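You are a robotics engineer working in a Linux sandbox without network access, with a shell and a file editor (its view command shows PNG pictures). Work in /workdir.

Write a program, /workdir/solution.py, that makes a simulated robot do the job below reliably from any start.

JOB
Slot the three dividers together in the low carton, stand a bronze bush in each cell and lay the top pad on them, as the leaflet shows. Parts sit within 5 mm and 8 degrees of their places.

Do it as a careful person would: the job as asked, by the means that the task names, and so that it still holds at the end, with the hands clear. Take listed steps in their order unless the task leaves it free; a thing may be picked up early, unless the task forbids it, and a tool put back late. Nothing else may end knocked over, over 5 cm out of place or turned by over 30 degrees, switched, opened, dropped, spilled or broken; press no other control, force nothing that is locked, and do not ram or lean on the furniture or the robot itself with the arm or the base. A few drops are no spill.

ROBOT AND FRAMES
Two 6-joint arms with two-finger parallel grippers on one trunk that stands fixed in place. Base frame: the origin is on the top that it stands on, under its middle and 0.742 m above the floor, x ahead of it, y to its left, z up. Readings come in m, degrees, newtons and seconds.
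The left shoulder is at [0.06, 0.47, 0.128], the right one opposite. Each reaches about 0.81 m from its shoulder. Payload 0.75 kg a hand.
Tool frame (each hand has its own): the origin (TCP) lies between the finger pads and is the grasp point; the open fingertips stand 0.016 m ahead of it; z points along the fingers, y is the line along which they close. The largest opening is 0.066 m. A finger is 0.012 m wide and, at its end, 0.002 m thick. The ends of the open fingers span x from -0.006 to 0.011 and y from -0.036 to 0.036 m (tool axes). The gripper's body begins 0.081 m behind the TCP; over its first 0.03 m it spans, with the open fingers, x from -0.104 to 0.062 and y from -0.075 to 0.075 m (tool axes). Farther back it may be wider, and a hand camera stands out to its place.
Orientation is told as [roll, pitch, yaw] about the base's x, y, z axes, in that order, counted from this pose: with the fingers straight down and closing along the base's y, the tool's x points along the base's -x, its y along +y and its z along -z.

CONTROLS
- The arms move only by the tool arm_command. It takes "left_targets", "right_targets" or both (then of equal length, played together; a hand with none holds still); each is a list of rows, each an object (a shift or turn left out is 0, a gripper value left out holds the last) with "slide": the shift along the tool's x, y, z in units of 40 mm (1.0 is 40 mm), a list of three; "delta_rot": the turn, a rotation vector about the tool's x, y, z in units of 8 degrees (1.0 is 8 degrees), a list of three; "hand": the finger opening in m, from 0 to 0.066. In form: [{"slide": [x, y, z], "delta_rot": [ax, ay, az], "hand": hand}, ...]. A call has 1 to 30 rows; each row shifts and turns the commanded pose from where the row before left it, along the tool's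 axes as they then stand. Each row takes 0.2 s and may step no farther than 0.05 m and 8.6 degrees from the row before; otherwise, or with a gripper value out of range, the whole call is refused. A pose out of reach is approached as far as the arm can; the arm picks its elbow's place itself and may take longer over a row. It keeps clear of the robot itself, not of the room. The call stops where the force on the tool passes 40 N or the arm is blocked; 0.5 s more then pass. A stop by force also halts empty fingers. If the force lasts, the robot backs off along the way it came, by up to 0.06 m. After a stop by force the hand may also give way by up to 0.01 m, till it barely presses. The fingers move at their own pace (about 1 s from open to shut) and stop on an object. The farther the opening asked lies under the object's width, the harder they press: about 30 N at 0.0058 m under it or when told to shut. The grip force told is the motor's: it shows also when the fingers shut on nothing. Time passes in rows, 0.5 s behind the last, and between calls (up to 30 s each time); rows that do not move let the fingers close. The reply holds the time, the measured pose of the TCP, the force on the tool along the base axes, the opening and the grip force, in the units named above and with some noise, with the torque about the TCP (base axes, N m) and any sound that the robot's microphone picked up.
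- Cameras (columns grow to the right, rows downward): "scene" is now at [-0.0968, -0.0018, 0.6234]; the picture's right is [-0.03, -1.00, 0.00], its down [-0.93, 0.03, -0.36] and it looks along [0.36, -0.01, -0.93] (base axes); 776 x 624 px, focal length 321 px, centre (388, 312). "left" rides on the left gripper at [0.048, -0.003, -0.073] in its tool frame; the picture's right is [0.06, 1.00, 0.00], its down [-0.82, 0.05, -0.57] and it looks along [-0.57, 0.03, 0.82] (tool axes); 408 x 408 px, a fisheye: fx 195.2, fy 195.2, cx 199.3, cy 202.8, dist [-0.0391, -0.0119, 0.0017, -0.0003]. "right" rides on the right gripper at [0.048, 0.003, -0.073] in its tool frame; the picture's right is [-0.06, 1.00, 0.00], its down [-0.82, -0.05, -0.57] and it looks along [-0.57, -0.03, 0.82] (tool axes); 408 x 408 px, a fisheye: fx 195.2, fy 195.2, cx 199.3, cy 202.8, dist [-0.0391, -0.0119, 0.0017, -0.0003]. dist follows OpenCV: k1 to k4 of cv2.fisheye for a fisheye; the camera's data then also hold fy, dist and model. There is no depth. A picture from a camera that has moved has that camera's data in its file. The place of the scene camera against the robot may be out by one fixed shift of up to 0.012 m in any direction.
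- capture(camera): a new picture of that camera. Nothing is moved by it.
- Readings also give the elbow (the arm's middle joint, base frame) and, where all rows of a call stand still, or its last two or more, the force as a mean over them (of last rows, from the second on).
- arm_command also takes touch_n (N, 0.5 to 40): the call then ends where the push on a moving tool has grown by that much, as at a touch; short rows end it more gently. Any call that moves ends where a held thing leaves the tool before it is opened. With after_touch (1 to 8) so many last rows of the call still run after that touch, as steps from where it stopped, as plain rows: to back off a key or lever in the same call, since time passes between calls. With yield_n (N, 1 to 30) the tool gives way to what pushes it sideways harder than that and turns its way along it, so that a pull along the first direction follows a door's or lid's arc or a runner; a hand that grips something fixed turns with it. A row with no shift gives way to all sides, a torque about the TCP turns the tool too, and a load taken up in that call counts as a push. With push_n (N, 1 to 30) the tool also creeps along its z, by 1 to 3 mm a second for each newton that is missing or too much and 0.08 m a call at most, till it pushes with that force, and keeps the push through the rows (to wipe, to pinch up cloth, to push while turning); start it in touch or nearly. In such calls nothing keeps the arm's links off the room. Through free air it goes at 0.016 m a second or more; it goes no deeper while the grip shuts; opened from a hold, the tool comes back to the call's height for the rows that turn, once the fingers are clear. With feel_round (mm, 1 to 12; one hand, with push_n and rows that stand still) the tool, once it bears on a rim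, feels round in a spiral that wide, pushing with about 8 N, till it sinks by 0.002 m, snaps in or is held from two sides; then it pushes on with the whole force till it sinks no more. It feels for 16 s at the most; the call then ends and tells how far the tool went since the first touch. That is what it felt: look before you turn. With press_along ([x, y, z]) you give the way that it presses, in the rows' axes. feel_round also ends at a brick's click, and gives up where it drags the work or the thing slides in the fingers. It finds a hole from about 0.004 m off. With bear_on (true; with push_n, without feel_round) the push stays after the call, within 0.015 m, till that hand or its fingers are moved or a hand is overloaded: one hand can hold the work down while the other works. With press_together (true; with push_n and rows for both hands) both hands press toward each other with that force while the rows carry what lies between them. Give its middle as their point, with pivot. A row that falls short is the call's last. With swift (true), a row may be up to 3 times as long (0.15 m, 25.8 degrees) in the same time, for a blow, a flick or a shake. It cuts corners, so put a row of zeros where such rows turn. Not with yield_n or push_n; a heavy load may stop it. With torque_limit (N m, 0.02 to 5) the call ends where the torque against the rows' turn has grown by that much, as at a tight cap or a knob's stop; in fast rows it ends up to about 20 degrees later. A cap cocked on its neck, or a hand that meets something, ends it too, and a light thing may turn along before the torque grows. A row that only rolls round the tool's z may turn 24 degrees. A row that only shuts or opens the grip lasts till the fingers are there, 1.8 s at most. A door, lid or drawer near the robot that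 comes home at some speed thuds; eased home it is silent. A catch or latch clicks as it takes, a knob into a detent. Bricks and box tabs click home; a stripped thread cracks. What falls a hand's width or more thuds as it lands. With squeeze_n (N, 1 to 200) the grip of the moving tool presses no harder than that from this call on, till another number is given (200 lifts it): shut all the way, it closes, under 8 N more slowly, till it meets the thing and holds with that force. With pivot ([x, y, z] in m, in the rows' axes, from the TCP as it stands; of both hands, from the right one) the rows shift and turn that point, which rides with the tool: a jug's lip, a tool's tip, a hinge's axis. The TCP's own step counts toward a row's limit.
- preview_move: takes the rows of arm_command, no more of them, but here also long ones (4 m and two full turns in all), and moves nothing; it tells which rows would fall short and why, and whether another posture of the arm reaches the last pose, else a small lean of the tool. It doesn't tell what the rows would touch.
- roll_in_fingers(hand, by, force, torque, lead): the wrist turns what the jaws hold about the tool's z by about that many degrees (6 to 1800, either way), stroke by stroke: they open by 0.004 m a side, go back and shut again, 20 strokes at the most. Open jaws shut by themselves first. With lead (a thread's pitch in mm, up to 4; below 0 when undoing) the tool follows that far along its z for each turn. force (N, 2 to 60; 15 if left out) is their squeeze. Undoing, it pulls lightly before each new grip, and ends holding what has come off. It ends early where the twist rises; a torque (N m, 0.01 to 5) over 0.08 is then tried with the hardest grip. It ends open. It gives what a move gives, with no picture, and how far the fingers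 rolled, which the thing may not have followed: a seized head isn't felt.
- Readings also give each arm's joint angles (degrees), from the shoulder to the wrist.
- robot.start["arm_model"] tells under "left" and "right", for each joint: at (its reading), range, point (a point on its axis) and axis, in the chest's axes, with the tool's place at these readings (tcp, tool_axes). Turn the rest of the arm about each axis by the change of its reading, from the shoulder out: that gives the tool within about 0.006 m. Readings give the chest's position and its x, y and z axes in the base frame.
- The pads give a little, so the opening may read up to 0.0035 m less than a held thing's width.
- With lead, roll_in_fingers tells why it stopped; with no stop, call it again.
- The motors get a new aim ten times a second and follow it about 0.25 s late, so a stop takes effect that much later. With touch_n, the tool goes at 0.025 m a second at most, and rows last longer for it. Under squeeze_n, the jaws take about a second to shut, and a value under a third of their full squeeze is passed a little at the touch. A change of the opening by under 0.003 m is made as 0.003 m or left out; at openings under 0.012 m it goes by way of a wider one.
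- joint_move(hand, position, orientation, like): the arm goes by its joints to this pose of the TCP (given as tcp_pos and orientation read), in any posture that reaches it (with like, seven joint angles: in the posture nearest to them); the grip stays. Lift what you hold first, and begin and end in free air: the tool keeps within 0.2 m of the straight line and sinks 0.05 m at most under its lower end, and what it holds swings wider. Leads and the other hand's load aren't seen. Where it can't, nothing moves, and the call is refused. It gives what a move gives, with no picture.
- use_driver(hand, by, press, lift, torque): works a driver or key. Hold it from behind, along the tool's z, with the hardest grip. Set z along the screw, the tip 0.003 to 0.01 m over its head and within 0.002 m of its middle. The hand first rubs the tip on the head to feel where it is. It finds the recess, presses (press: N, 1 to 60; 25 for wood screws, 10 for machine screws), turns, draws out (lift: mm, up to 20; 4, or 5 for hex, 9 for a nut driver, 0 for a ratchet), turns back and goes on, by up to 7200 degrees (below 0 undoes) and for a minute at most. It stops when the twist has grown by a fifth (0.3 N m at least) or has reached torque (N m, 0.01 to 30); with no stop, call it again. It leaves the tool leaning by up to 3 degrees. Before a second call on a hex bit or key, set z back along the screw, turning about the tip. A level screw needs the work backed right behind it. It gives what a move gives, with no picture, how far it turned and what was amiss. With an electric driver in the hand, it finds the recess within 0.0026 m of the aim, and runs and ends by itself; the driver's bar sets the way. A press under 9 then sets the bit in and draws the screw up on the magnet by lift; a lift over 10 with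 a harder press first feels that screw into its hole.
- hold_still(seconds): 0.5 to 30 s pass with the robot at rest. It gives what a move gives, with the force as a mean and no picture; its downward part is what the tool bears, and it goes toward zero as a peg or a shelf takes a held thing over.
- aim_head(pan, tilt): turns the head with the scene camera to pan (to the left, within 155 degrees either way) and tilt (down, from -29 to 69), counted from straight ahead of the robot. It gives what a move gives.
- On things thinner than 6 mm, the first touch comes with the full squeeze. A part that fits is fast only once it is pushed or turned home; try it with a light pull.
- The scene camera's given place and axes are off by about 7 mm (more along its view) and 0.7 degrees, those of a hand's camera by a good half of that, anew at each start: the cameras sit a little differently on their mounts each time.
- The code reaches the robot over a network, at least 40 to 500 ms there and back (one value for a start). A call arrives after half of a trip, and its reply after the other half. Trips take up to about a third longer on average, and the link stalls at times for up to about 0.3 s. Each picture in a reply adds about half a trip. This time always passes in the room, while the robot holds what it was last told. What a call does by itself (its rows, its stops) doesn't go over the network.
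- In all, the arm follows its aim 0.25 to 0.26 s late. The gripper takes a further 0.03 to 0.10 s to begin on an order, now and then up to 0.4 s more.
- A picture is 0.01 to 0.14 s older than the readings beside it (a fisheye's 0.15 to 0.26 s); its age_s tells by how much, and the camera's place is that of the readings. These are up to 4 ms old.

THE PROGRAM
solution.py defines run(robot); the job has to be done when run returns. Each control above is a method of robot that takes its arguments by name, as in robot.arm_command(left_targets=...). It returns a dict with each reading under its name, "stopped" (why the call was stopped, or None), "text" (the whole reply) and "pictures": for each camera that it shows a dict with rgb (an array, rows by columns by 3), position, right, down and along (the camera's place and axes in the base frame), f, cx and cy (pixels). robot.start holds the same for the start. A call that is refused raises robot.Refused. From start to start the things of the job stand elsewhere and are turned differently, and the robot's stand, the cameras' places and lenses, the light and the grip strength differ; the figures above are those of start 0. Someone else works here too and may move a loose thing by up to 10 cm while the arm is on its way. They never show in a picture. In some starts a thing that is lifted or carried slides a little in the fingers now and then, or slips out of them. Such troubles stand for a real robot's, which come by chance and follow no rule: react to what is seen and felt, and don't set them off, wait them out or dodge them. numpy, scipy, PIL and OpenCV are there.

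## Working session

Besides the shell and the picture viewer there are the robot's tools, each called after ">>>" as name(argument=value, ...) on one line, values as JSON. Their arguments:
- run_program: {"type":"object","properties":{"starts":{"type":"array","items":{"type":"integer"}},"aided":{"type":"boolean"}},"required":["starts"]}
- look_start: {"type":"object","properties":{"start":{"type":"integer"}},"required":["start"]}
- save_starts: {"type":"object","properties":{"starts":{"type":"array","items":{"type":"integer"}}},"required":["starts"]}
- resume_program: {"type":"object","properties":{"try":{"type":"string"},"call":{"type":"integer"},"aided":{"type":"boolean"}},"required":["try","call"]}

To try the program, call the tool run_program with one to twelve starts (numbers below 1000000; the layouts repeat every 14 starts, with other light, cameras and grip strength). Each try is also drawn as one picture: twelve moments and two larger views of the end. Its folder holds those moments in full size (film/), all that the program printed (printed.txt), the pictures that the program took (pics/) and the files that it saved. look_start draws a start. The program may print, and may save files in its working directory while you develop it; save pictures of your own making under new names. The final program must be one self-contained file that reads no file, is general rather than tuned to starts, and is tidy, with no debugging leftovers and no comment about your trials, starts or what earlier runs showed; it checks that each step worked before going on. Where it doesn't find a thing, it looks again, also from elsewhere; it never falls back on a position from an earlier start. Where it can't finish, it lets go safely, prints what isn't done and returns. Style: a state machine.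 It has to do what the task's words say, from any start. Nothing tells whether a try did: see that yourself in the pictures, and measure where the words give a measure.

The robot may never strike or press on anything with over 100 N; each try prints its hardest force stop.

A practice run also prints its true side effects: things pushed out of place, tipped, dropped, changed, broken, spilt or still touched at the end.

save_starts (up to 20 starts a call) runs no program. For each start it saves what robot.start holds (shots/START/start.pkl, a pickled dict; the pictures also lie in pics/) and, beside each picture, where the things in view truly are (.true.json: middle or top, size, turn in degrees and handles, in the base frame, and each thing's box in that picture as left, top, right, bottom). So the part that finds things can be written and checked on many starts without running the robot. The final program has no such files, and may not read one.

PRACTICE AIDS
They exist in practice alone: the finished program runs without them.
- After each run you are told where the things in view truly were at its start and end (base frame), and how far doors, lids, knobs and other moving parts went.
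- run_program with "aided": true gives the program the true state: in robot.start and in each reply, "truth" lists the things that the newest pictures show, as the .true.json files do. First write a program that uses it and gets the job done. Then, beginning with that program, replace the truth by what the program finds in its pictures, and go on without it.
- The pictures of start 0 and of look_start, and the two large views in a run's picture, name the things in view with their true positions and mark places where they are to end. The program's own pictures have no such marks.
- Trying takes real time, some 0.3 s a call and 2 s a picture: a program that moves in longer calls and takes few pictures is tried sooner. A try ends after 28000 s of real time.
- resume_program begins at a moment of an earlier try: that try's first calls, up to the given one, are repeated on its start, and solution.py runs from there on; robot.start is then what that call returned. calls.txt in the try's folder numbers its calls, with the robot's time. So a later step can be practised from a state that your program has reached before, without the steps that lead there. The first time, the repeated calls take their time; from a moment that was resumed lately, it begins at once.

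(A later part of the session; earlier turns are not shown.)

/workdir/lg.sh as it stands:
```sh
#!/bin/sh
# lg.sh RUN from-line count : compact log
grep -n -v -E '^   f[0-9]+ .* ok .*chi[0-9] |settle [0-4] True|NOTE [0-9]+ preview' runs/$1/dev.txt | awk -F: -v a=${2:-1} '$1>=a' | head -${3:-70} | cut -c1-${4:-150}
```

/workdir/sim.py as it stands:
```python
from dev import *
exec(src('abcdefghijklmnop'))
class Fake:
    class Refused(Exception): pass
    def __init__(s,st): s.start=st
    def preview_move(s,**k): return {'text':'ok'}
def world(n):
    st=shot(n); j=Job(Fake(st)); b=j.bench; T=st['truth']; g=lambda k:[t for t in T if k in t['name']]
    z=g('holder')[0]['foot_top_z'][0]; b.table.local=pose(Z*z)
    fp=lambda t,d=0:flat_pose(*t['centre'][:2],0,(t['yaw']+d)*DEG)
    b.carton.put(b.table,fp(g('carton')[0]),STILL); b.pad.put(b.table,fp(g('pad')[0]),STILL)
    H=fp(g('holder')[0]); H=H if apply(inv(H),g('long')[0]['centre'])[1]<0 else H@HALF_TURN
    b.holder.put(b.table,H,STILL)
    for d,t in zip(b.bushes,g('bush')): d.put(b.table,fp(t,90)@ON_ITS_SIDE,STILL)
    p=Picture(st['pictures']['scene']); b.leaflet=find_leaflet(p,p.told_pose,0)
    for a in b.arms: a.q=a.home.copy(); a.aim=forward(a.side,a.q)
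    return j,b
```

>>> run_program(starts=[136,137,138,139,140,141,142,143], aided=true)

```text
start 136: the program ran to its end; ended at 468 s after 253 calls; force stops 0; side effects: none; picture: runs/016_start136/film.png
truly, at the start (base frame, m): long divider middle [0.191, 0.283, 0.031], turned -109.0 degrees; short divider middle [0.228, 0.27, 0.031], turned -109.0 degrees; short divider middle [0.266, 0.258, 0.031], turned -109.0 degrees; bronze bush middle [0.122, -0.087, 0.01], turned 61.0 degrees; bronze bush middle [0.266, -0.002, 0.01], turned 3.0 degrees; bronze bush middle [-0.034, -0.108, 0.01], turned 82.0 degrees; bronze bush middle [0.011, -0.194, 0.01], turned -179.0 degrees; bronze bush middle [0.056, -0.328, 0.01], turned 101.0 degrees; bronze bush middle [0.204, -0.219, 0.01], turned 173.0 degrees; top pad middle [0.11, -0.23, 0.008], turned -80.0 degrees; leaflet middle [0.482, 0.145, 0.128], turned -86.0 degrees; divider holder middle [0.228, 0.27, 0.007], turned -109.0 degrees; low carton middle [0.142, 0.052, 0.027], turned -91.0 degrees
truly, at the end (base frame, m): long divider middle [0.142, 0.05, 0.025], turned -91.0 degrees; short divider middle [0.143, 0.068, 0.025], turned -1.0 degrees; short divider middle [0.141, 0.031, 0.025], turned -1.0 degrees; bronze bush middle [0.122, -0.087, 0.01], turned 61.0 degrees; bronze bush middle [0.266, -0.002, 0.01], turned 3.0 degrees; bronze bush middle [-0.034, -0.108, 0.01], turned 82.0 degrees; bronze bush middle [0.011, -0.194, 0.01], turned -179.0 degrees; bronze bush middle [0.056, -0.328, 0.01], turned 101.0 degrees; bronze bush middle [0.204, -0.219, 0.01], turned 173.0 degrees; top pad middle [0.11, -0.23, 0.008], turned -80.0 degrees; divider holder middle [0.23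, 0.27, 0.007], turned -109.0 degrees; leaflet middle [0.482, 0.145, 0.128], turned -86.0 degrees
Setback: injected slip.
Done: the dividers, the bushes and the top pad are in the carton.
cpu 41

start 137: the program ran to its end; ended at 630 s after 358 calls; force stops 0; side effects: none; picture: runs/016_start137/film.png
truly, at the start (base frame, m): long divider middle [0.158, -0.259, 0.028], turned 80.0 degrees; short divider middle [0.119, -0.251, 0.028], turned 80.0 degrees; short divider middle [0.08, -0.244, 0.028], turned 80.0 degrees; bronze bush middle [0.315, 0.215, 0.007], turned -115.0 degrees; bronze bush middle [0.127, 0.242, 0.007], turned 74.0 degrees; bronze bush middle [0.21, 0.342, 0.007], turned -57.0 degrees; bronze bush middle [0.243, -0.063, 0.007], turned 18.0 degrees; bronze bush middle [0.187, 0.038, 0.007], turned 159.0 degrees; bronze bush middle [0.25, 0.103, 0.007], turned -130.0 degrees; top pad middle [-0.017, 0.13, 0.005], turned 42.0 degrees; divider holder middle [0.119, -0.251, 0.004], turned 80.0 degrees; low carton middle [0.103, -0.091, 0.024], turned 83.0 degrees
truly, at the end (base frame, m): long divider middle [0.103, -0.09, 0.022], turned -97.0 degrees; short divider middle [0.101, -0.109, 0.022], turned 173.0 degrees; short divider middle [0.105, -0.071, 0.022], turned 173.0 degrees; bronze bush middle [0.315, 0.215, 0.007], turned -115.0 degrees; bronze bush middle [0.127, 0.242, 0.007], turned 74.0 degrees; bronze bush middle [0.21, 0.342, 0.007], turned -57.0 degrees; bronze bush middle [0.243, -0.063, 0.007], turned 18.0 degrees; bronze bush middle [0.187, 0.038, 0.007], turned 159.0 degrees; bronze bush middle [0.25, 0.103, 0.007], turned -130.0 degrees; top pad middle [-0.017, 0.13, 0.005], turned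 42.0 degrees; divider holder middle [0.119, -0.251, 0.004], turned 80.0 degrees
Setback: injected slip.
Setback: injected slip.
Setback: injected slip.
Done: the dividers, the bushes and the top pad are in the carton.
cpu 69

start 138: the program ran to its end; ended at 599 s after 373 calls; force stops 0; side effects: none; picture: runs/016_start138/film.png
truly, at the start (base frame, m): long divider middle [0.159, -0.26, 0.027], turned 111.0 degrees; short divider middle [0.122, -0.275, 0.027], turned 111.0 degrees; short divider middle [0.085, -0.289, 0.027], turned 111.0 degrees; bronze bush middle [0.209, -0.128, 0.006], turned 96.0 degrees; bronze bush middle [0.138, 0.363, 0.006], turned 153.0 degrees; bronze bush middle [0.186, 0.129, 0.006], turned -82.0 degrees; bronze bush middle [0.231, -0.059, 0.006], turned 28.0 degrees; bronze bush middle [0.24, 0.046, 0.006], turned 81.0 degrees; bronze bush middle [0.253, 0.126, 0.006], turned -4.0 degrees; top pad middle [0.018, 0.167, 0.004], turned -133.0 degrees; divider holder middle [0.122, -0.275, 0.003], turned 111.0 degrees; low carton middle [0.116, -0.047, 0.023], turned 92.0 degrees
truly, at the end (base frame, m): long divider middle [0.114, -0.048, 0.021], turned 90.0 degrees; short divider middle [0.115, -0.066, 0.021], turned -179.0 degrees; short divider middle [0.114, -0.029, 0.021], turned -178.0 degrees; bronze bush middle [0.209, -0.128, 0.006], turned 96.0 degrees; bronze bush middle [0.138, 0.363, 0.006], turned 153.0 degrees; bronze bush middle [0.186, 0.129, 0.006], turned -82.0 degrees; bronze bush middle [0.231, -0.059, 0.006], turned 28.0 degrees; bronze bush middle [0.24, 0.046, 0.006], turned 81.0 degrees; bronze bush middle [0.253, 0.126, 0.006], turned -4.0 degrees; top pad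 middle [0.018, 0.167, 0.004], turned -133.0 degrees; divider holder middle [0.121, -0.276, 0.003], turned 111.0 degrees
Setback: injected slip.
Setback: injected slip.
Done: the dividers, the bushes and the top pad are in the carton.
cpu 61

start 139: the program ran to its end; ended at 1422 s after 874 calls; force stops 0; side effects: none; picture: runs/016_start139/film.png
truly, at the start (base frame, m): long divider middle [0.164, -0.182, 0.03], turned 113.0 degrees; short divider middle [0.127, -0.197, 0.03], turned 113.0 degrees; short divider middle [0.09, -0.213, 0.03], turned 113.0 degrees; bronze bush middle [0.134, 0.312, 0.009], turned -127.0 degrees; bronze bush middle [0.021, 0.301, 0.009], turned 158.0 degrees; bronze bush middle [0.226, 0.391, 0.009], turned 41.0 degrees; bronze bush middle [0.231, 0.101, 0.009], turned 12.0 degrees; bronze bush middle [0.254, 0.014, 0.009], turned 59.0 degrees; bronze bush middle [0.209, 0.29, 0.009], turned 50.0 degrees; top pad middle [0.058, 0.142, 0.007], turned 170.0 degrees; low carton middle [0.121, -0.028, 0.026], turned 84.0 degrees; divider holder middle [0.127, -0.197, 0.006], turned 113.0 degrees
truly, at the end (base frame, m): long divider middle [0.125, -0.031, 0.024], turned 80.0 degrees; short divider middle [0.121, -0.05, 0.024], turned -4.0 degrees; short divider middle [0.123, -0.011, 0.047], turned 174.0 degrees; bronze bush middle [0.134, 0.312, 0.009], turned -127.0 degrees; bronze bush middle [0.021, 0.301, 0.009], turned 158.0 degrees; bronze bush middle [0.226, 0.391, 0.009], turned 41.0 degrees; bronze bush middle [0.231, 0.101, 0.009], turned 12.0 degrees; bronze bush middle [0.254, 0.014, 0.009], turned 59.0 degrees; bronze bush middle [0.209, 0.29, 0.009], turned 50.0 degrees;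 top pad middle [0.058, 0.142, 0.007], turned 170.0 degrees; divider holder middle [0.127, -0.197, 0.006], turned 113.0 degrees
Setback: injected slip.
Setback: injected slip.
Setback: injected slip.
Setback: the short divider caught on an edge.
Setback: the short divider caught on an edge.
...18
Setback: the short divider caught on an edge.
Not done, still to be packed: short divider, bush, bush, bush, bush, bush, bush, top pad.
cpu 119

start 140: the program ran to its end; ended at 491 s after 313 calls; force stops 0; side effects: none; picture: runs/016_start140/film.png
truly, at the start (base frame, m): long divider middle [0.148, -0.224, 0.03], turned 124.0 degrees; short divider middle [0.115, -0.247, 0.03], turned 124.0 degrees; short divider middle [0.082, -0.269, 0.03], turned 124.0 degrees; bronze bush middle [0.238, -0.059, 0.009], turned -15.0 degrees; bronze bush middle [0.156, 0.248, 0.009], turned -73.0 degrees; bronze bush middle [0.152, 0.324, 0.009], turned -128.0 degrees; bronze bush middle [0.229, 0.189, 0.009], turned 153.0 degrees; bronze bush middle [0.251, 0.073, 0.009], turned -118.0 degrees; bronze bush middle [0.024, 0.336, 0.009], turned -105.0 degrees; top pad middle [0.025, 0.128, 0.007], turned -129.0 degrees; low carton middle [0.132, -0.037, 0.026], turned 92.0 degrees; divider holder middle [0.115, -0.247, 0.006], turned 124.0 degrees
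truly, at the end (base frame, m): long divider middle [0.133, -0.037, 0.024], turned 91.0 degrees; short divider middle [0.133, -0.055, 0.024], turned -179.0 degrees; short divider middle [0.132, -0.018, 0.024], turned -179.0 degrees; bronze bush middle [0.238, -0.059, 0.009], turned -15.0 degrees; bronze bush middle [0.156, 0.248, 0.009], turned -73.0 degrees; bronze bush middle [0.152, 0.324, 0.009], turned -128.0 degrees; bronze bush middle [0.229, 0.189, 0.009], turned 153.0 degrees; bronze bush middle [0.251, 0.073, 0.009], turned -118.0 degrees; bronze bush middle [0.024, 0.336, 0.009], turned -105.0 degrees; top pad middle [0.025, 0.128, 0.007], turned -129.0 degrees; divider holder middle [0.114, -0.247, 0.006], turned 124.0 degrees
Setback: injected slip.
Setback: injected slip.
Done: the dividers, the bushes and the top pad are in the carton.
cpu 55

start 141: the program ran to its end; ended at 565 s after 361 calls; force stops 0; side effects: none; picture: runs/016_start141/film.png
truly, at the start (base frame, m): long divider middle [0.228, -0.104, 0.029], turned 100.0 degrees; short divider middle [0.188, -0.111, 0.029], turned 100.0 degrees; short divider middle [0.149, -0.117, 0.029], turned 100.0 degrees; bronze bush middle [0.301, -0.096, 0.008], turned 38.0 degrees; bronze bush middle [0.339, 0.18, 0.008], turned 105.0 degrees; bronze bush middle [0.011, 0.305, 0.008], turned -54.0 degrees; bronze bush middle [0.317, 0.024, 0.008], turned -33.0 degrees; bronze bush middle [0.254, 0.337, 0.008], turned -82.0 degrees; bronze bush middle [0.079, 0.199, 0.008], turned -160.0 degrees; top pad middle [0.218, 0.2, 0.006], turned 23.0 degrees; divider holder middle [0.188, -0.111, 0.005], turned 100.0 degrees; low carton middle [0.187, 0.061, 0.025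], turned 92.0 degrees
truly, at the end (base frame, m): long divider middle [0.189, 0.061, 0.023], turned 92.0 degrees; short divider middle [0.189, 0.042, 0.023], turned 2.0 degrees; short divider middle [0.188, 0.08, 0.023], turned 2.0 degrees; bronze bush middle [0.301, -0.096, 0.008], turned 38.0 degrees; bronze bush middle [0.339, 0.18, 0.008], turned 105.0 degrees; bronze bush middle [0.011, 0.305, 0.008], turned -54.0 degrees; bronze bush middle [0.317, 0.024, 0.008], turned -33.0 degrees; bronze bush middle [0.254, 0.337, 0.008], turned -82.0 degrees; bronze bush middle [0.079, 0.199, 0.008], turned -160.0 degrees; top pad middle [0.218, 0.2, 0.006], turned 23.0 degrees; divider holder middle [0.189, -0.111, 0.005], turned 100.0 degrees; low carton middle [0.188, 0.061, 0.025], turned 92.0 degrees
Setback: injected slip.
Setback: injected slip.
Done: the dividers, the bushes and the top pad are in the carton.
cpu 69

start 142: the program ran to its end; ended at 574 s after 369 calls; force stops 0; side effects: none; picture: runs/016_start142/film.png
truly, at the start (base frame, m): long divider middle [0.207, -0.189, 0.035], turned 88.0 degrees; short divider middle [0.167, -0.187, 0.035], turned 88.0 degrees; short divider middle [0.127, -0.186, 0.035], turned 88.0 degrees; bronze bush middle [0.219, 0.093, 0.014], turned -60.0 degrees; bronze bush middle [0.134, 0.276, 0.014], turned -60.0 degrees; bronze bush middle [0.294, 0.229, 0.014], turned 47.0 degrees; bronze bush middle [0.259, -0.083, 0.014], turned 49.0 degrees; bronze bush middle [0.146, 0.185, 0.014], turned -140.0 degrees; bronze bush middle [0.211, 0.267, 0.014], turned 99.0 degrees; top pad middle [-0.102, 0.31, 0.012], turned 126.0 degrees; divider holder middle [0.167, -0.187, 0.011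], turned 88.0 degrees; low carton middle [0.115, 0.07, 0.031], turned 84.0 degrees
truly, at the end (base frame, m): long divider middle [0.114, 0.07, 0.029], turned 84.0 degrees; short divider middle [0.113, 0.051, 0.029], turned 175.0 degrees; short divider middle [0.116, 0.088, 0.029], turned -6.0 degrees; bronze bush middle [0.219, 0.093, 0.014], turned -60.0 degrees; bronze bush middle [0.134, 0.276, 0.014], turned -60.0 degrees; bronze bush middle [0.294, 0.229, 0.014], turned 47.0 degrees; bronze bush middle [0.259, -0.083, 0.014], turned 49.0 degrees; bronze bush middle [0.146, 0.185, 0.014], turned -140.0 degrees; bronze bush middle [0.211, 0.267, 0.014], turned 99.0 degrees; top pad middle [-0.102, 0.31, 0.012], turned 126.0 degrees; divider holder middle [0.167, -0.188, 0.011], turned 88.0 degrees
Setback: injected slip.
Setback: injected slip.
Done: the dividers, the bushes and the top pad are in the carton.
cpu 63

start 143: the program ran to its end; ended at 542 s after 308 calls; force stops 0; side effects: none; picture: runs/016_start143/film.png
truly, at the start (base frame, m): long divider middle [0.253, -0.225, 0.033], turned 78.0 degrees; short divider middle [0.213, -0.217, 0.033], turned 78.0 degrees; short divider middle [0.174, -0.208, 0.033], turned 78.0 degrees; bronze bush middle [0.045, 0.089, 0.012], turned 154.0 degrees; bronze bush middle [0.326, 0.109, 0.012], turned -152.0 degrees; bronze bush middle [0.101, 0.194, 0.012], turned 155.0 degrees; bronze bush middle [0.207, -0.101, 0.012], turned 44.0 degrees; bronze bush middle [0.132, 0.271, 0.012], turned 105.0 degrees; bronze bush middle [0.241, 0.008, 0.012], turned -172.0 degrees; top pad middle [0.248, 0.25, 0.01], turned -19.0 degrees; divider holder middle [0.213, -0.217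, 0.009], turned 78.0 degrees; low carton middle [0.14, 0.057, 0.029], turned 87.0 degrees
truly, at the end (base frame, m): long divider middle [0.14, 0.056, 0.027], turned 88.0 degrees; short divider middle [0.141, 0.074, 0.027], turned -3.0 degrees; short divider middle [0.14, 0.037, 0.027], turned -3.0 degrees; bronze bush middle [0.045, 0.089, 0.012], turned 154.0 degrees; bronze bush middle [0.326, 0.109, 0.012], turned -152.0 degrees; bronze bush middle [0.101, 0.194, 0.012], turned 155.0 degrees; bronze bush middle [0.207, -0.101, 0.012], turned 44.0 degrees; bronze bush middle [0.132, 0.271, 0.012], turned 105.0 degrees; bronze bush middle [0.241, 0.008, 0.012], turned -172.0 degrees; top pad middle [0.248, 0.25, 0.01], turned -19.0 degrees; divider holder middle [0.215, -0.217, 0.009], turned 77.0 degrees
Setback: injected slip.
Setback: injected slip.
Setback: injected slip.
Done: the dividers, the bushes and the top pad are in the carton.
cpu 64
```

```bash
cd /workdir && python3 t30.py 6 11 46 24
```

```text
6 | short m84 d12 t65/60 | LOST ['short divider'] 0 14s
11 | LOST ['short divider'] 9 9s
46 | short m48 d4 t28/22 11s
24 | short m43 d15 t90/90 12s
```

View /workdir/v/m.png

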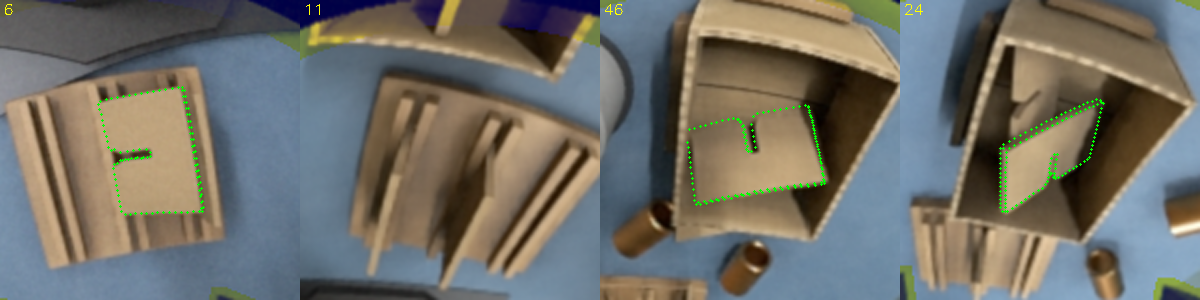

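```bash
cd /workdir && F='grip 0.0 |survey|recover|\] (insert|release|check|hunt|choose)|LOST|spot|injected'; ./lg.sh 016_start139 30 400 190 | grep -v -E "$F" | sed -n 3,62p
```

```text
43:   INJECT drop of long divider in carry [115. -33.  78.]
57:   TRULY long [121 -28  24]t0 low c[121 -28  26]t0
58:   findings long  139 [115 -32  27]t0 | long  -31 [ 122 -209   31]t2 |
60:   hold usual [ 0.  0. 41.] points [ 0.  0. -1.] closes [0. 1. 0.] opening 0.022 from carton
61:[250s c121] pick right long divider [115. -32.   3.] [ 83.  20.  83.  -2.  74. -21.] 0.0657
70:   grip 0.0029 32.7
73:[267s c136] carry right long divider [112. -31.  80.] [ 83.  19.  84.  -1.  75. -21.] 0.0029
75:[278s c142] enter right long divider [114. -31.  79.] [ 84.  20.  83.  -1.  75. -21.] 0.0029
80:   lower 76..65 -0.3 0.6 1.2 | -0.6 0.0 0.2 | -0.6 0.4 0.6
86:   lower 62..53 -0.4 0.6 0.1 | -0.6 -0.5 -1.3
93:   lower 51..-1 0.9 0.3 0.4 | -1.1 -0.4 -0.4 | 0.8 -0.2 0.2 | 0.5 -0.7 0.6 | 0.4 -0.8 1.2 | 0.4 -0.5 -0.2 | 0.4 1.4 -0.3 | 0.3 1.3 0.2 | 0.4 0.5 0.4 | 0.3 -0.6 0.0 | -0.2 -1.8 -1.3 | -0.1
104:   BELIEF long (0.9 0.2 6.7 y-0 t0)
105:   TRUE long (1 0 30 y0 t0)
108:   hold usual [-18.   0.  42.] points [ 0.  0. -1.] closes [0. 1. 0.] opening 0.02 from divider holder
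109:[340s c184] pick right short divider [ 119. -201.    9.] [ 76. -13. 124.  -2.  67. -36.] 0.0659
118:   grip 0.0029 32.8
121:[358s c199] carry right short divider [ 120. -201.   84.] [ 76. -14. 124.  -2.  68. -37.] 0.0029
123:[371s c204] enter right short divider [111. -48.  80.] [85. 15. 90.  0. 74. 63.] 0.0029
128:   INJECT drop of short divider in enter [112. -49.  72.]
130:   lower 76..65 0.0 0.7 1.0 | -0.2 1.2 1.3
143:   TRULY long [121 -28  24]t0 short[119 -46  24]t2 low c[121 -28  26]t0
144:   findings short 190 [112 -50  27]t2 | short 95 [112 -50  27]t2 |
146:   hold usual [-18.   0.  42.] points [ 0.  0. -1.] closes [0. 1. 0.] opening 0.02 from divider holder
147:[465s c246] pick right short divider [  83. -216.    8.] [ 83. -17. 128.  -2.  67. -29.] 0.0657
156:   grip 0.0029 33.4
159:[483s c261] carry right short divider [  83. -215.   84.] [ 84. -18. 128.  -2.  68. -29.] 0.0029
161:[495s c266] enter right short divider [115. -12.  78.] [85. 22. 80. -1. 77. 64.] 0.0029
166:   lower 76..65 0.7 -0.8 0.1 | 0.9 -0.1 -1.5 | 0.2 -0.4 0.4
171:   INJECT drop of short divider in enter [116. -13.  68.]
185:   TRULY long [121 -28  24]t0 short[119 -46  24]t2 short[122 -10  48]t2 low c[121 -28  26]t0
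186:   findings short 93 [115 -13  51]t178 | short 0 [113 -50  27]t2 |
188:   hold MAKESHIFT [18.  0.  7.] points [-0.  0.  1.] closes [0. 1. 0.] opening 0.02 from carton
189:[594s c311] pick right short divider [116. -13.  75.] [84. 22. 76.  1. 81. 64.] 0.0657
198:   grip 0.0029 33.0
201:[611s c326] carry right short divider [116. -14. 150.] [84. 22. 76.  1. 83. 64.] 0.0029
203:[611s c327] hand_over
205:   hold MAKESHIFT [29.  0. 38.] points [-1.  0. -0.] closes [0. 1. 0.] opening 0.02 from right
206:[624s c332] pick left short divider [305.  10. 177.] [-31.  11.  92. -57.  77.  61.] 0.0654
212:   grip 0.0029 33.0
213:[646s c346] carry left short divider [306.  18. 178.] [-37.  14.  98. -61.  67.  64.] 0.0029
215:[646s c347] hand_over
217:   hold usual [-18.   0.  42.] points [ 0.  0. -1.] closes [0. 1. 0.] opening 0.02 from left
218:[663s c354] pick right short divider [276.  -2. 126.] [ 37.  11.  97.  53.  69. -60.] 0.0655
224:   grip 0.0029 32.9
225:[687s c368] carry right short divider [276.  -2. 125.] [ 44.  16. 101.  60.  58. -65.] 0.0029
227:[702s c374] enter right short divider [116. -12.  78.] [85. 21. 81. -2. 76. 65.] 0.0029
232:   lower 76..65 -0.4 0.2 1.3 | -0.4 0.9 -0.4 | -0.4 1.1 1.2
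238:   lower 62..53 0.8 -0.3 -0.4 | 0.8 -1.0 -1.8
245:   lower 51..-1 0.1 -0.5 0.1 | 1.7 0.1 0.4 | 0.1 1.0 -0.1 | 1.3 -0.5 0.8 | 0.9 0.1 0.8 | -0.9 0.0 0.2 | 0.7 0.7 3.7 | 0.5 1.3 3.6 | 0.5 1.4 3.4
246:Setback: the short divider caught on an edge.
248:[738s c401] carry right short divider [117. -12.  93.] [85. 22. 77. -3. 79. 91.] 0.0029
250:[747s c406] enter right short divider [116. -13.  79.] [85. 21. 81. -2. 75. 65.] 0.0029
255:   lower 76..65 0.9 0.4 0.4 | 0.5 -0.1 -0.3 | 0.4 -1.5 -1.0
261:   lower 62..53 0.6 -0.5 -0.9 | 0.6 0.1 0.4
268:   lower 51..-1 0.6 0.2 0.2 | 0.6 0.8 0.6 | 0.6 0.2 0.2 | 0.7 -0.4 -0.1 | 0.6 0.5 0.1 | 0.6 0.5 0.9 | 0.5 1.0 3.9 | 0.5 1.3 3.8 | 0.6 1.6 3.7
269:Setback: the short divider caught on an edge.
271:[784s c435] carry right short divider [117. -12.  94.] [86. 22. 77. -3. 79. 92.] 0.0029
273:[794s c440] enter right short divider [116. -11.  78.] [85. 21. 82. -3. 74. 65.] 0.0029
278:   lower 76..65 0.9 0.6 1.5 | 1.0 -0.0 -1.3 | 1.1 0.6 2.0
284:   lower 62..53 0.6 -0.3 0.1 | 0.8 0.5 -0.3
```

```bash
cd /workdir && ls && wc -l src/*.py
```

```text
cal.pkl
cal2.pkl
dev.py
ed.py
ex1.py
hd.py
hv2.pkl
lg.sh
mk.sh
mont.py
mounts.pkl
old_b_kin.py
pics
poses.pkl
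runs
sf.py
shots
sim.py
sm.sh
solution.py
src
src_006
src_012
start0
survey.py
t1.py
t10.py
t11.py
t12.py
t13.py
t14.py
t15.py
t16.py
t17.py
t18.py
t19.py
t2.py
t20.py
t21.py
t22.py
t23.py
t3.py
t30.py
t31.py
t32.py
t33.py
t4.py
t5.py
t6.py
t7.py
t8.py
t9.py
v
    85 src/a_geom.py
    75 src/b_kin.py
   119 src/c_pic.py
   197 src/d_shapes.py
   222 src/e_fit.py
    96 src/f_clear.py
    98 src/g_find.py
   161 src/g_locate.py
    81 src/h_frames.py
   193 src/i_arm.py
   328 src/j_bench.py
   199 src/k_plan.py
   479 src/l_job.py
    31 src/x_cal.py
    12 src/x_drops.py
    24 src/x_ik.py
    33 src/x_inject.py
    29 src/x_pos.py
    24 src/x_prev.py
    20 src/x_simple.py
   107 src/z_dev.py
  2613 total
```

```bash
cd /workdir && cat src/g_locate.py
```

```text
# --------------------------------------------------------------------------
# Finding a thing that may lie any way up, from several sights
# --------------------------------------------------------------------------

BY_CHANCE = 0.42
VOXEL = 2 * MM
VOXELS = np.array([110, 110, 64])
DIRECTIONS = np.array([rot(Z * 2.4 * k) @ (math.sqrt(1 - z * z), 0, z) for k, z in enumerate(np.linspace(0, 1, 64))])
NEAREST_DIRECTION = np.abs((np.moveaxis(np.indices((17, 17, 17)), 0, -1) - 8) @ DIRECTIONS.T).argmax(-1)


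def strange_edges(picture, known):
    """For each pixel, the distance to the nearest edge that no known outline accounts for, and its normal."""
    shade = cv2.GaussianBlur(np.log(picture.rgb + 40), (0, 0), 0.8)
    dx, dy = (cv2.Sobel(shade, cv2.CV_32F, *order) * 125 for order in ((1, 0), (0, 1)))
    edges = cv2.Canny(dx.astype(np.int16), dy.astype(np.int16), 18, 32, L2gradient=True) > 0
    edges &= grown(warmth(picture.rgb) > 0.08, 2) > 0
    channel = np.hypot(dx, dy).argmax(-1)[..., None]
    normals = unit(np.dstack([np.take_along_axis(d, channel, -1) for d in (dx, dy)]))
    spread = np.array(list(itertools.product(np.arange(-2, 2.1, 0.7), np.arange(-3.5, 3.6, 0.7))))
    for outline in known:
        for uv, normal in zip(outline.uv, outline.normals):
            near = picture.cells(uv + spread @ [normal, (normal[1], -normal[0])])
            edges[near] &= np.abs(normals[near] @ normal) < 0.9
    distance, (rows, columns) = ndimage.distance_transform_edt(~edges, return_indices=True)
    return distance, normals[rows, columns]


class Testimony:
    """What a sight shows: the edge points of the known bodies with the evidence for each, and the strange edges."""

    def __init__(self, sight):
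        outlines, points, evidence = [], [], []
        for shape, T in sight.bodies:
            where = inv(sight.to_camera) @ T
            outline = Outline(sight, shape, where)
            if len(outline.uv):
                shown = outline.pull(where, outline.steps(3, creases=True), 0.8)[2] / FULL_TRUST
                outlines.append(outline)
                points.extend(apply(T, outline.points))
                evidence.extend(outline.share * (shown - BY_CHANCE))
        self.picture, self.points, self.evidence = sight.picture, np.reshape(points, (-1, 3)), np.array(evidence)
        self.distance, self.normals = strange_edges(sight.picture, outlines)

    def weigh(self, shape, T, outline, shown):
        """The evidence for one more body: that of its own edges, less that of the edges it would hide."""
        borrowed = self.distance[self.picture.cells(outline.uv)] > 2
        hidden = cast([(shape, T)], unit(self.points))[0] < np.linalg.norm(self.points, axis=1) - 3 * MM
        own = np.minimum(shown - BY_CHANCE, np.where(borrowed, 0.15, 1))
        return outline.share @ own - self.evidence[hidden].sum()


def axes_along(directions, chance):
    """Rotation matrices with these directions as their x axes, rolled at random."""
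    across = unit(np.cross(directions, chance.normal(size=directions.shape)))
    return np.stack([directions, across, np.cross(directions, across)], -1)


class Clues:
    """For each voxel round a spot and each direction, how much the sights speak for a strange edge there."""

    def __init__(self, sights, spot):
        self.sights, self.corner = sights, spot - VOXEL * VOXELS * (0.5, 0.5, 0) - VOXEL * Z
        self.testimonies = {sight: Testimony(sight) for sight in sights}
        self.bodies = [(shape, inv(sights[0].to_camera) @ T) for shape, T in sights[0].bodies]
        self.solid = np.zeros(VOXELS, bool)
        for shape, T in self.bodies:
            self.solid[self.cells(apply(T, shape.core))] = True
        voxels = np.argwhere(np.pad(np.ones(VOXELS - 2, bool), 1))
        for sight in sights:
            picture = sight.picture
            covered = grown((warmth(picture.rgb) > -0.08) | (picture.usable == 0), 4)
            uv = picture.project(apply(sight.to_camera, self.corner + VOXEL * voxels))
            voxels = voxels[covered[picture.cells(uv)] > 0]
        voxels = np.r_[voxels, [VOXELS // 2]]
        self.points = self.corner + VOXEL * voxels
        votes, voters = np.zeros((len(voxels), len(DIRECTIONS)), np.float32), np.zeros((len(voxels), 1), np.float32)
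        for sight in sights:
            voters[self._vote(sight, votes)] += 1
        self.merit = np.r_[votes ** 2 / (voters + 2), np.full((1, len(DIRECTIONS)), -1.5, np.float32)]
        self.index = np.full(VOXELS, -1)
        self.index[tuple(voxels.T)] = np.arange(len(voxels))

    def cells(self, points):
        return tuple(np.clip(np.rint((points - self.corner) / VOXEL).astype(int), 0, VOXELS - 1).T)

    def _vote(self, sight, votes):
        """Adds the votes of a sight, and tells which voxels it shows."""
        picture, testimony, P = sight.picture, self.testimonies[sight], apply(sight.to_camera, self.points)
        uv = picture.project(P)
        pixels, which = np.unique(np.rint(uv / 2) @ (2, 2j), return_inverse=True)
        depth = cast(sight.bodies, picture.rays(np.c_[pixels.real, pixels.imag]))[0][which]
        shown = picture.shows(uv) & (np.linalg.norm(P, axis=1) < depth + VOXEL)
        distance, normals = (image[picture.cells(uv)] for image in (testimony.distance, testimony.normals))
        near = shown & (distance < 4)
        rays, directions = picture.rays(uv[near]), sight.to_camera[:3, :3] @ DIRECTIONS.T
        askew = unit(picture.rays(uv[near] + normals[near]) - rays) @ directions
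        votes[near] += (np.exp(-0.5 * ((distance[near, None] / 1.6) ** 2 + (askew / 0.2) ** 2))
                        * (1 - (rays @ directions) ** 8))
        return shown

    def guesses(self, shape, count, axes):
        """Distinct poses, turned about these axes, that fit best: edges are laid on clues at random and shaken."""
        chance, draws = np.random.default_rng(0), 60000
        points, tangents = (each[::len(each) // 70] for each in shape.outline(Z))
        points, core = points - middle(shape), chance.choice(shape.core, 70) - middle(shape)

        def rate(places, turns):
            edge, inner = (self.cells(each @ turns.swapaxes(1, 2) + places[:, None]) for each in (points, core))
            directions = NEAREST_DIRECTION[tuple(np.rint(8 * tangents @ turns.swapaxes(1, 2) + 8).astype(int).T)]
            return self.merit[self.index[edge], directions].mean(0) - 4 * self.solid[inner].mean(0)

        odds = self.merit[:-1].max(1).astype(float) ** 3 + 1e-9
        clues, edges = chance.choice(len(odds), draws, p=odds / odds.sum()), chance.integers(len(points), size=draws)
        along = DIRECTIONS[self.merit[clues].argmax(1)] * chance.choice((-1, 1), (draws, 1))
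        turns = axes_along(along, chance) @ axes_along(tangents[edges], chance).swapaxes(1, 2)
        turns = Rotation.from_rotvec(Rotation.from_matrix(turns).as_rotvec() * axes).as_matrix()
        places = self.points[clues] - (turns @ points[edges, :, None])[..., 0]
        merits = rate(places, turns)
        for kept, reach in ((1500, 1.0), (400, 0.8), (400, 0.5), (150, 0.4), (150, 0.25)):
            best = np.argsort(-merits)[:kept]
            places, turns, merits = places[best], turns[best], merits[best]
            for _ in range(30):
                moved = places + chance.normal(0, 3 * MM * reach, (kept, 3))
                spun = Rotation.from_rotvec(chance.normal(0, 7 * DEG * reach, (kept, 3)) * axes).as_matrix() @ turns
                rated = rate(moved, spun)
                better = rated > merits
                places[better], turns[better], merits[better] = moved[better], spun[better], rated[better]
        chosen = []
        for k in np.argsort(-merits):
            T = pose(places[k], turns[k]) @ pose(-middle(shape))
            if len(chosen) < count and not any(alike(shape, T, U, 6 * MM, 12 * DEG) for U in chosen):
                chosen.append(T)
        return chosen

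    def overlap(self, shape, T):
        """How many points of a shape's core would lie in the table or in a known body."""
        boxes, poses = zip(*((box, U) for body, U in self.bodies for box in body.boxes))
        core = np.pad(apply(T, shape.core), ((0, 0), (0, 1)))
        gaps = np.minimum(box_gaps(core, np.array(boxes), np.array(poses)), core[:, 2] - self.corner[2] - VOXEL)
        return np.sum(gaps < -0.5 * MM)

    def weigh(self, shape, fit):
        """The evidence for a fit: less where the shape would hover, and none where it would not have room."""
        evidence = sum(self.testimonies[outline.sight].weigh(shape, outline.sight.to_camera @ fit.pose, outline, shown)
                       for outline, shown in fit.edges) + 0.02 * fit.count * fit.pose[2, 2]
        rests = self.overlap(shape, shifted(fit.pose, -5 * MM * Z)) + self.overlap(shape, shifted(fit.pose, -7 * MM * Z))
        return min(evidence, evidence * (1 if rests else 0.4) * 0.8 ** self.overlap(shape, fit.pose))

    def best_of(self, shape, poses, prior):
        """The evidence and the fit for the best of these poses, once they are drawn on to the edges."""
        fits = [refine(self.sights, shape, T, T, prior, ROUGH_ROUNDS[1:] + FINE_ROUNDS[1:]) for T in poses]
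        return max(((self.weigh(shape, fit), fit) for fit in fits), key=lambda found: found[0])

    def locate(self, shape):
        """The evidence and the fit for a shape that may lie any way."""
        prior = weights_for(10 * MM, 20 * DEG)
        T = self.best_of(shape, self.guesses(shape, 6, X + Y + Z) + self.guesses(shape, 3, Z), prior)[1].pose
        return self.best_of(shape, [T, T @ pose(middle(shape), rot(X * math.pi)) @ pose(-middle(shape))], prior)
```

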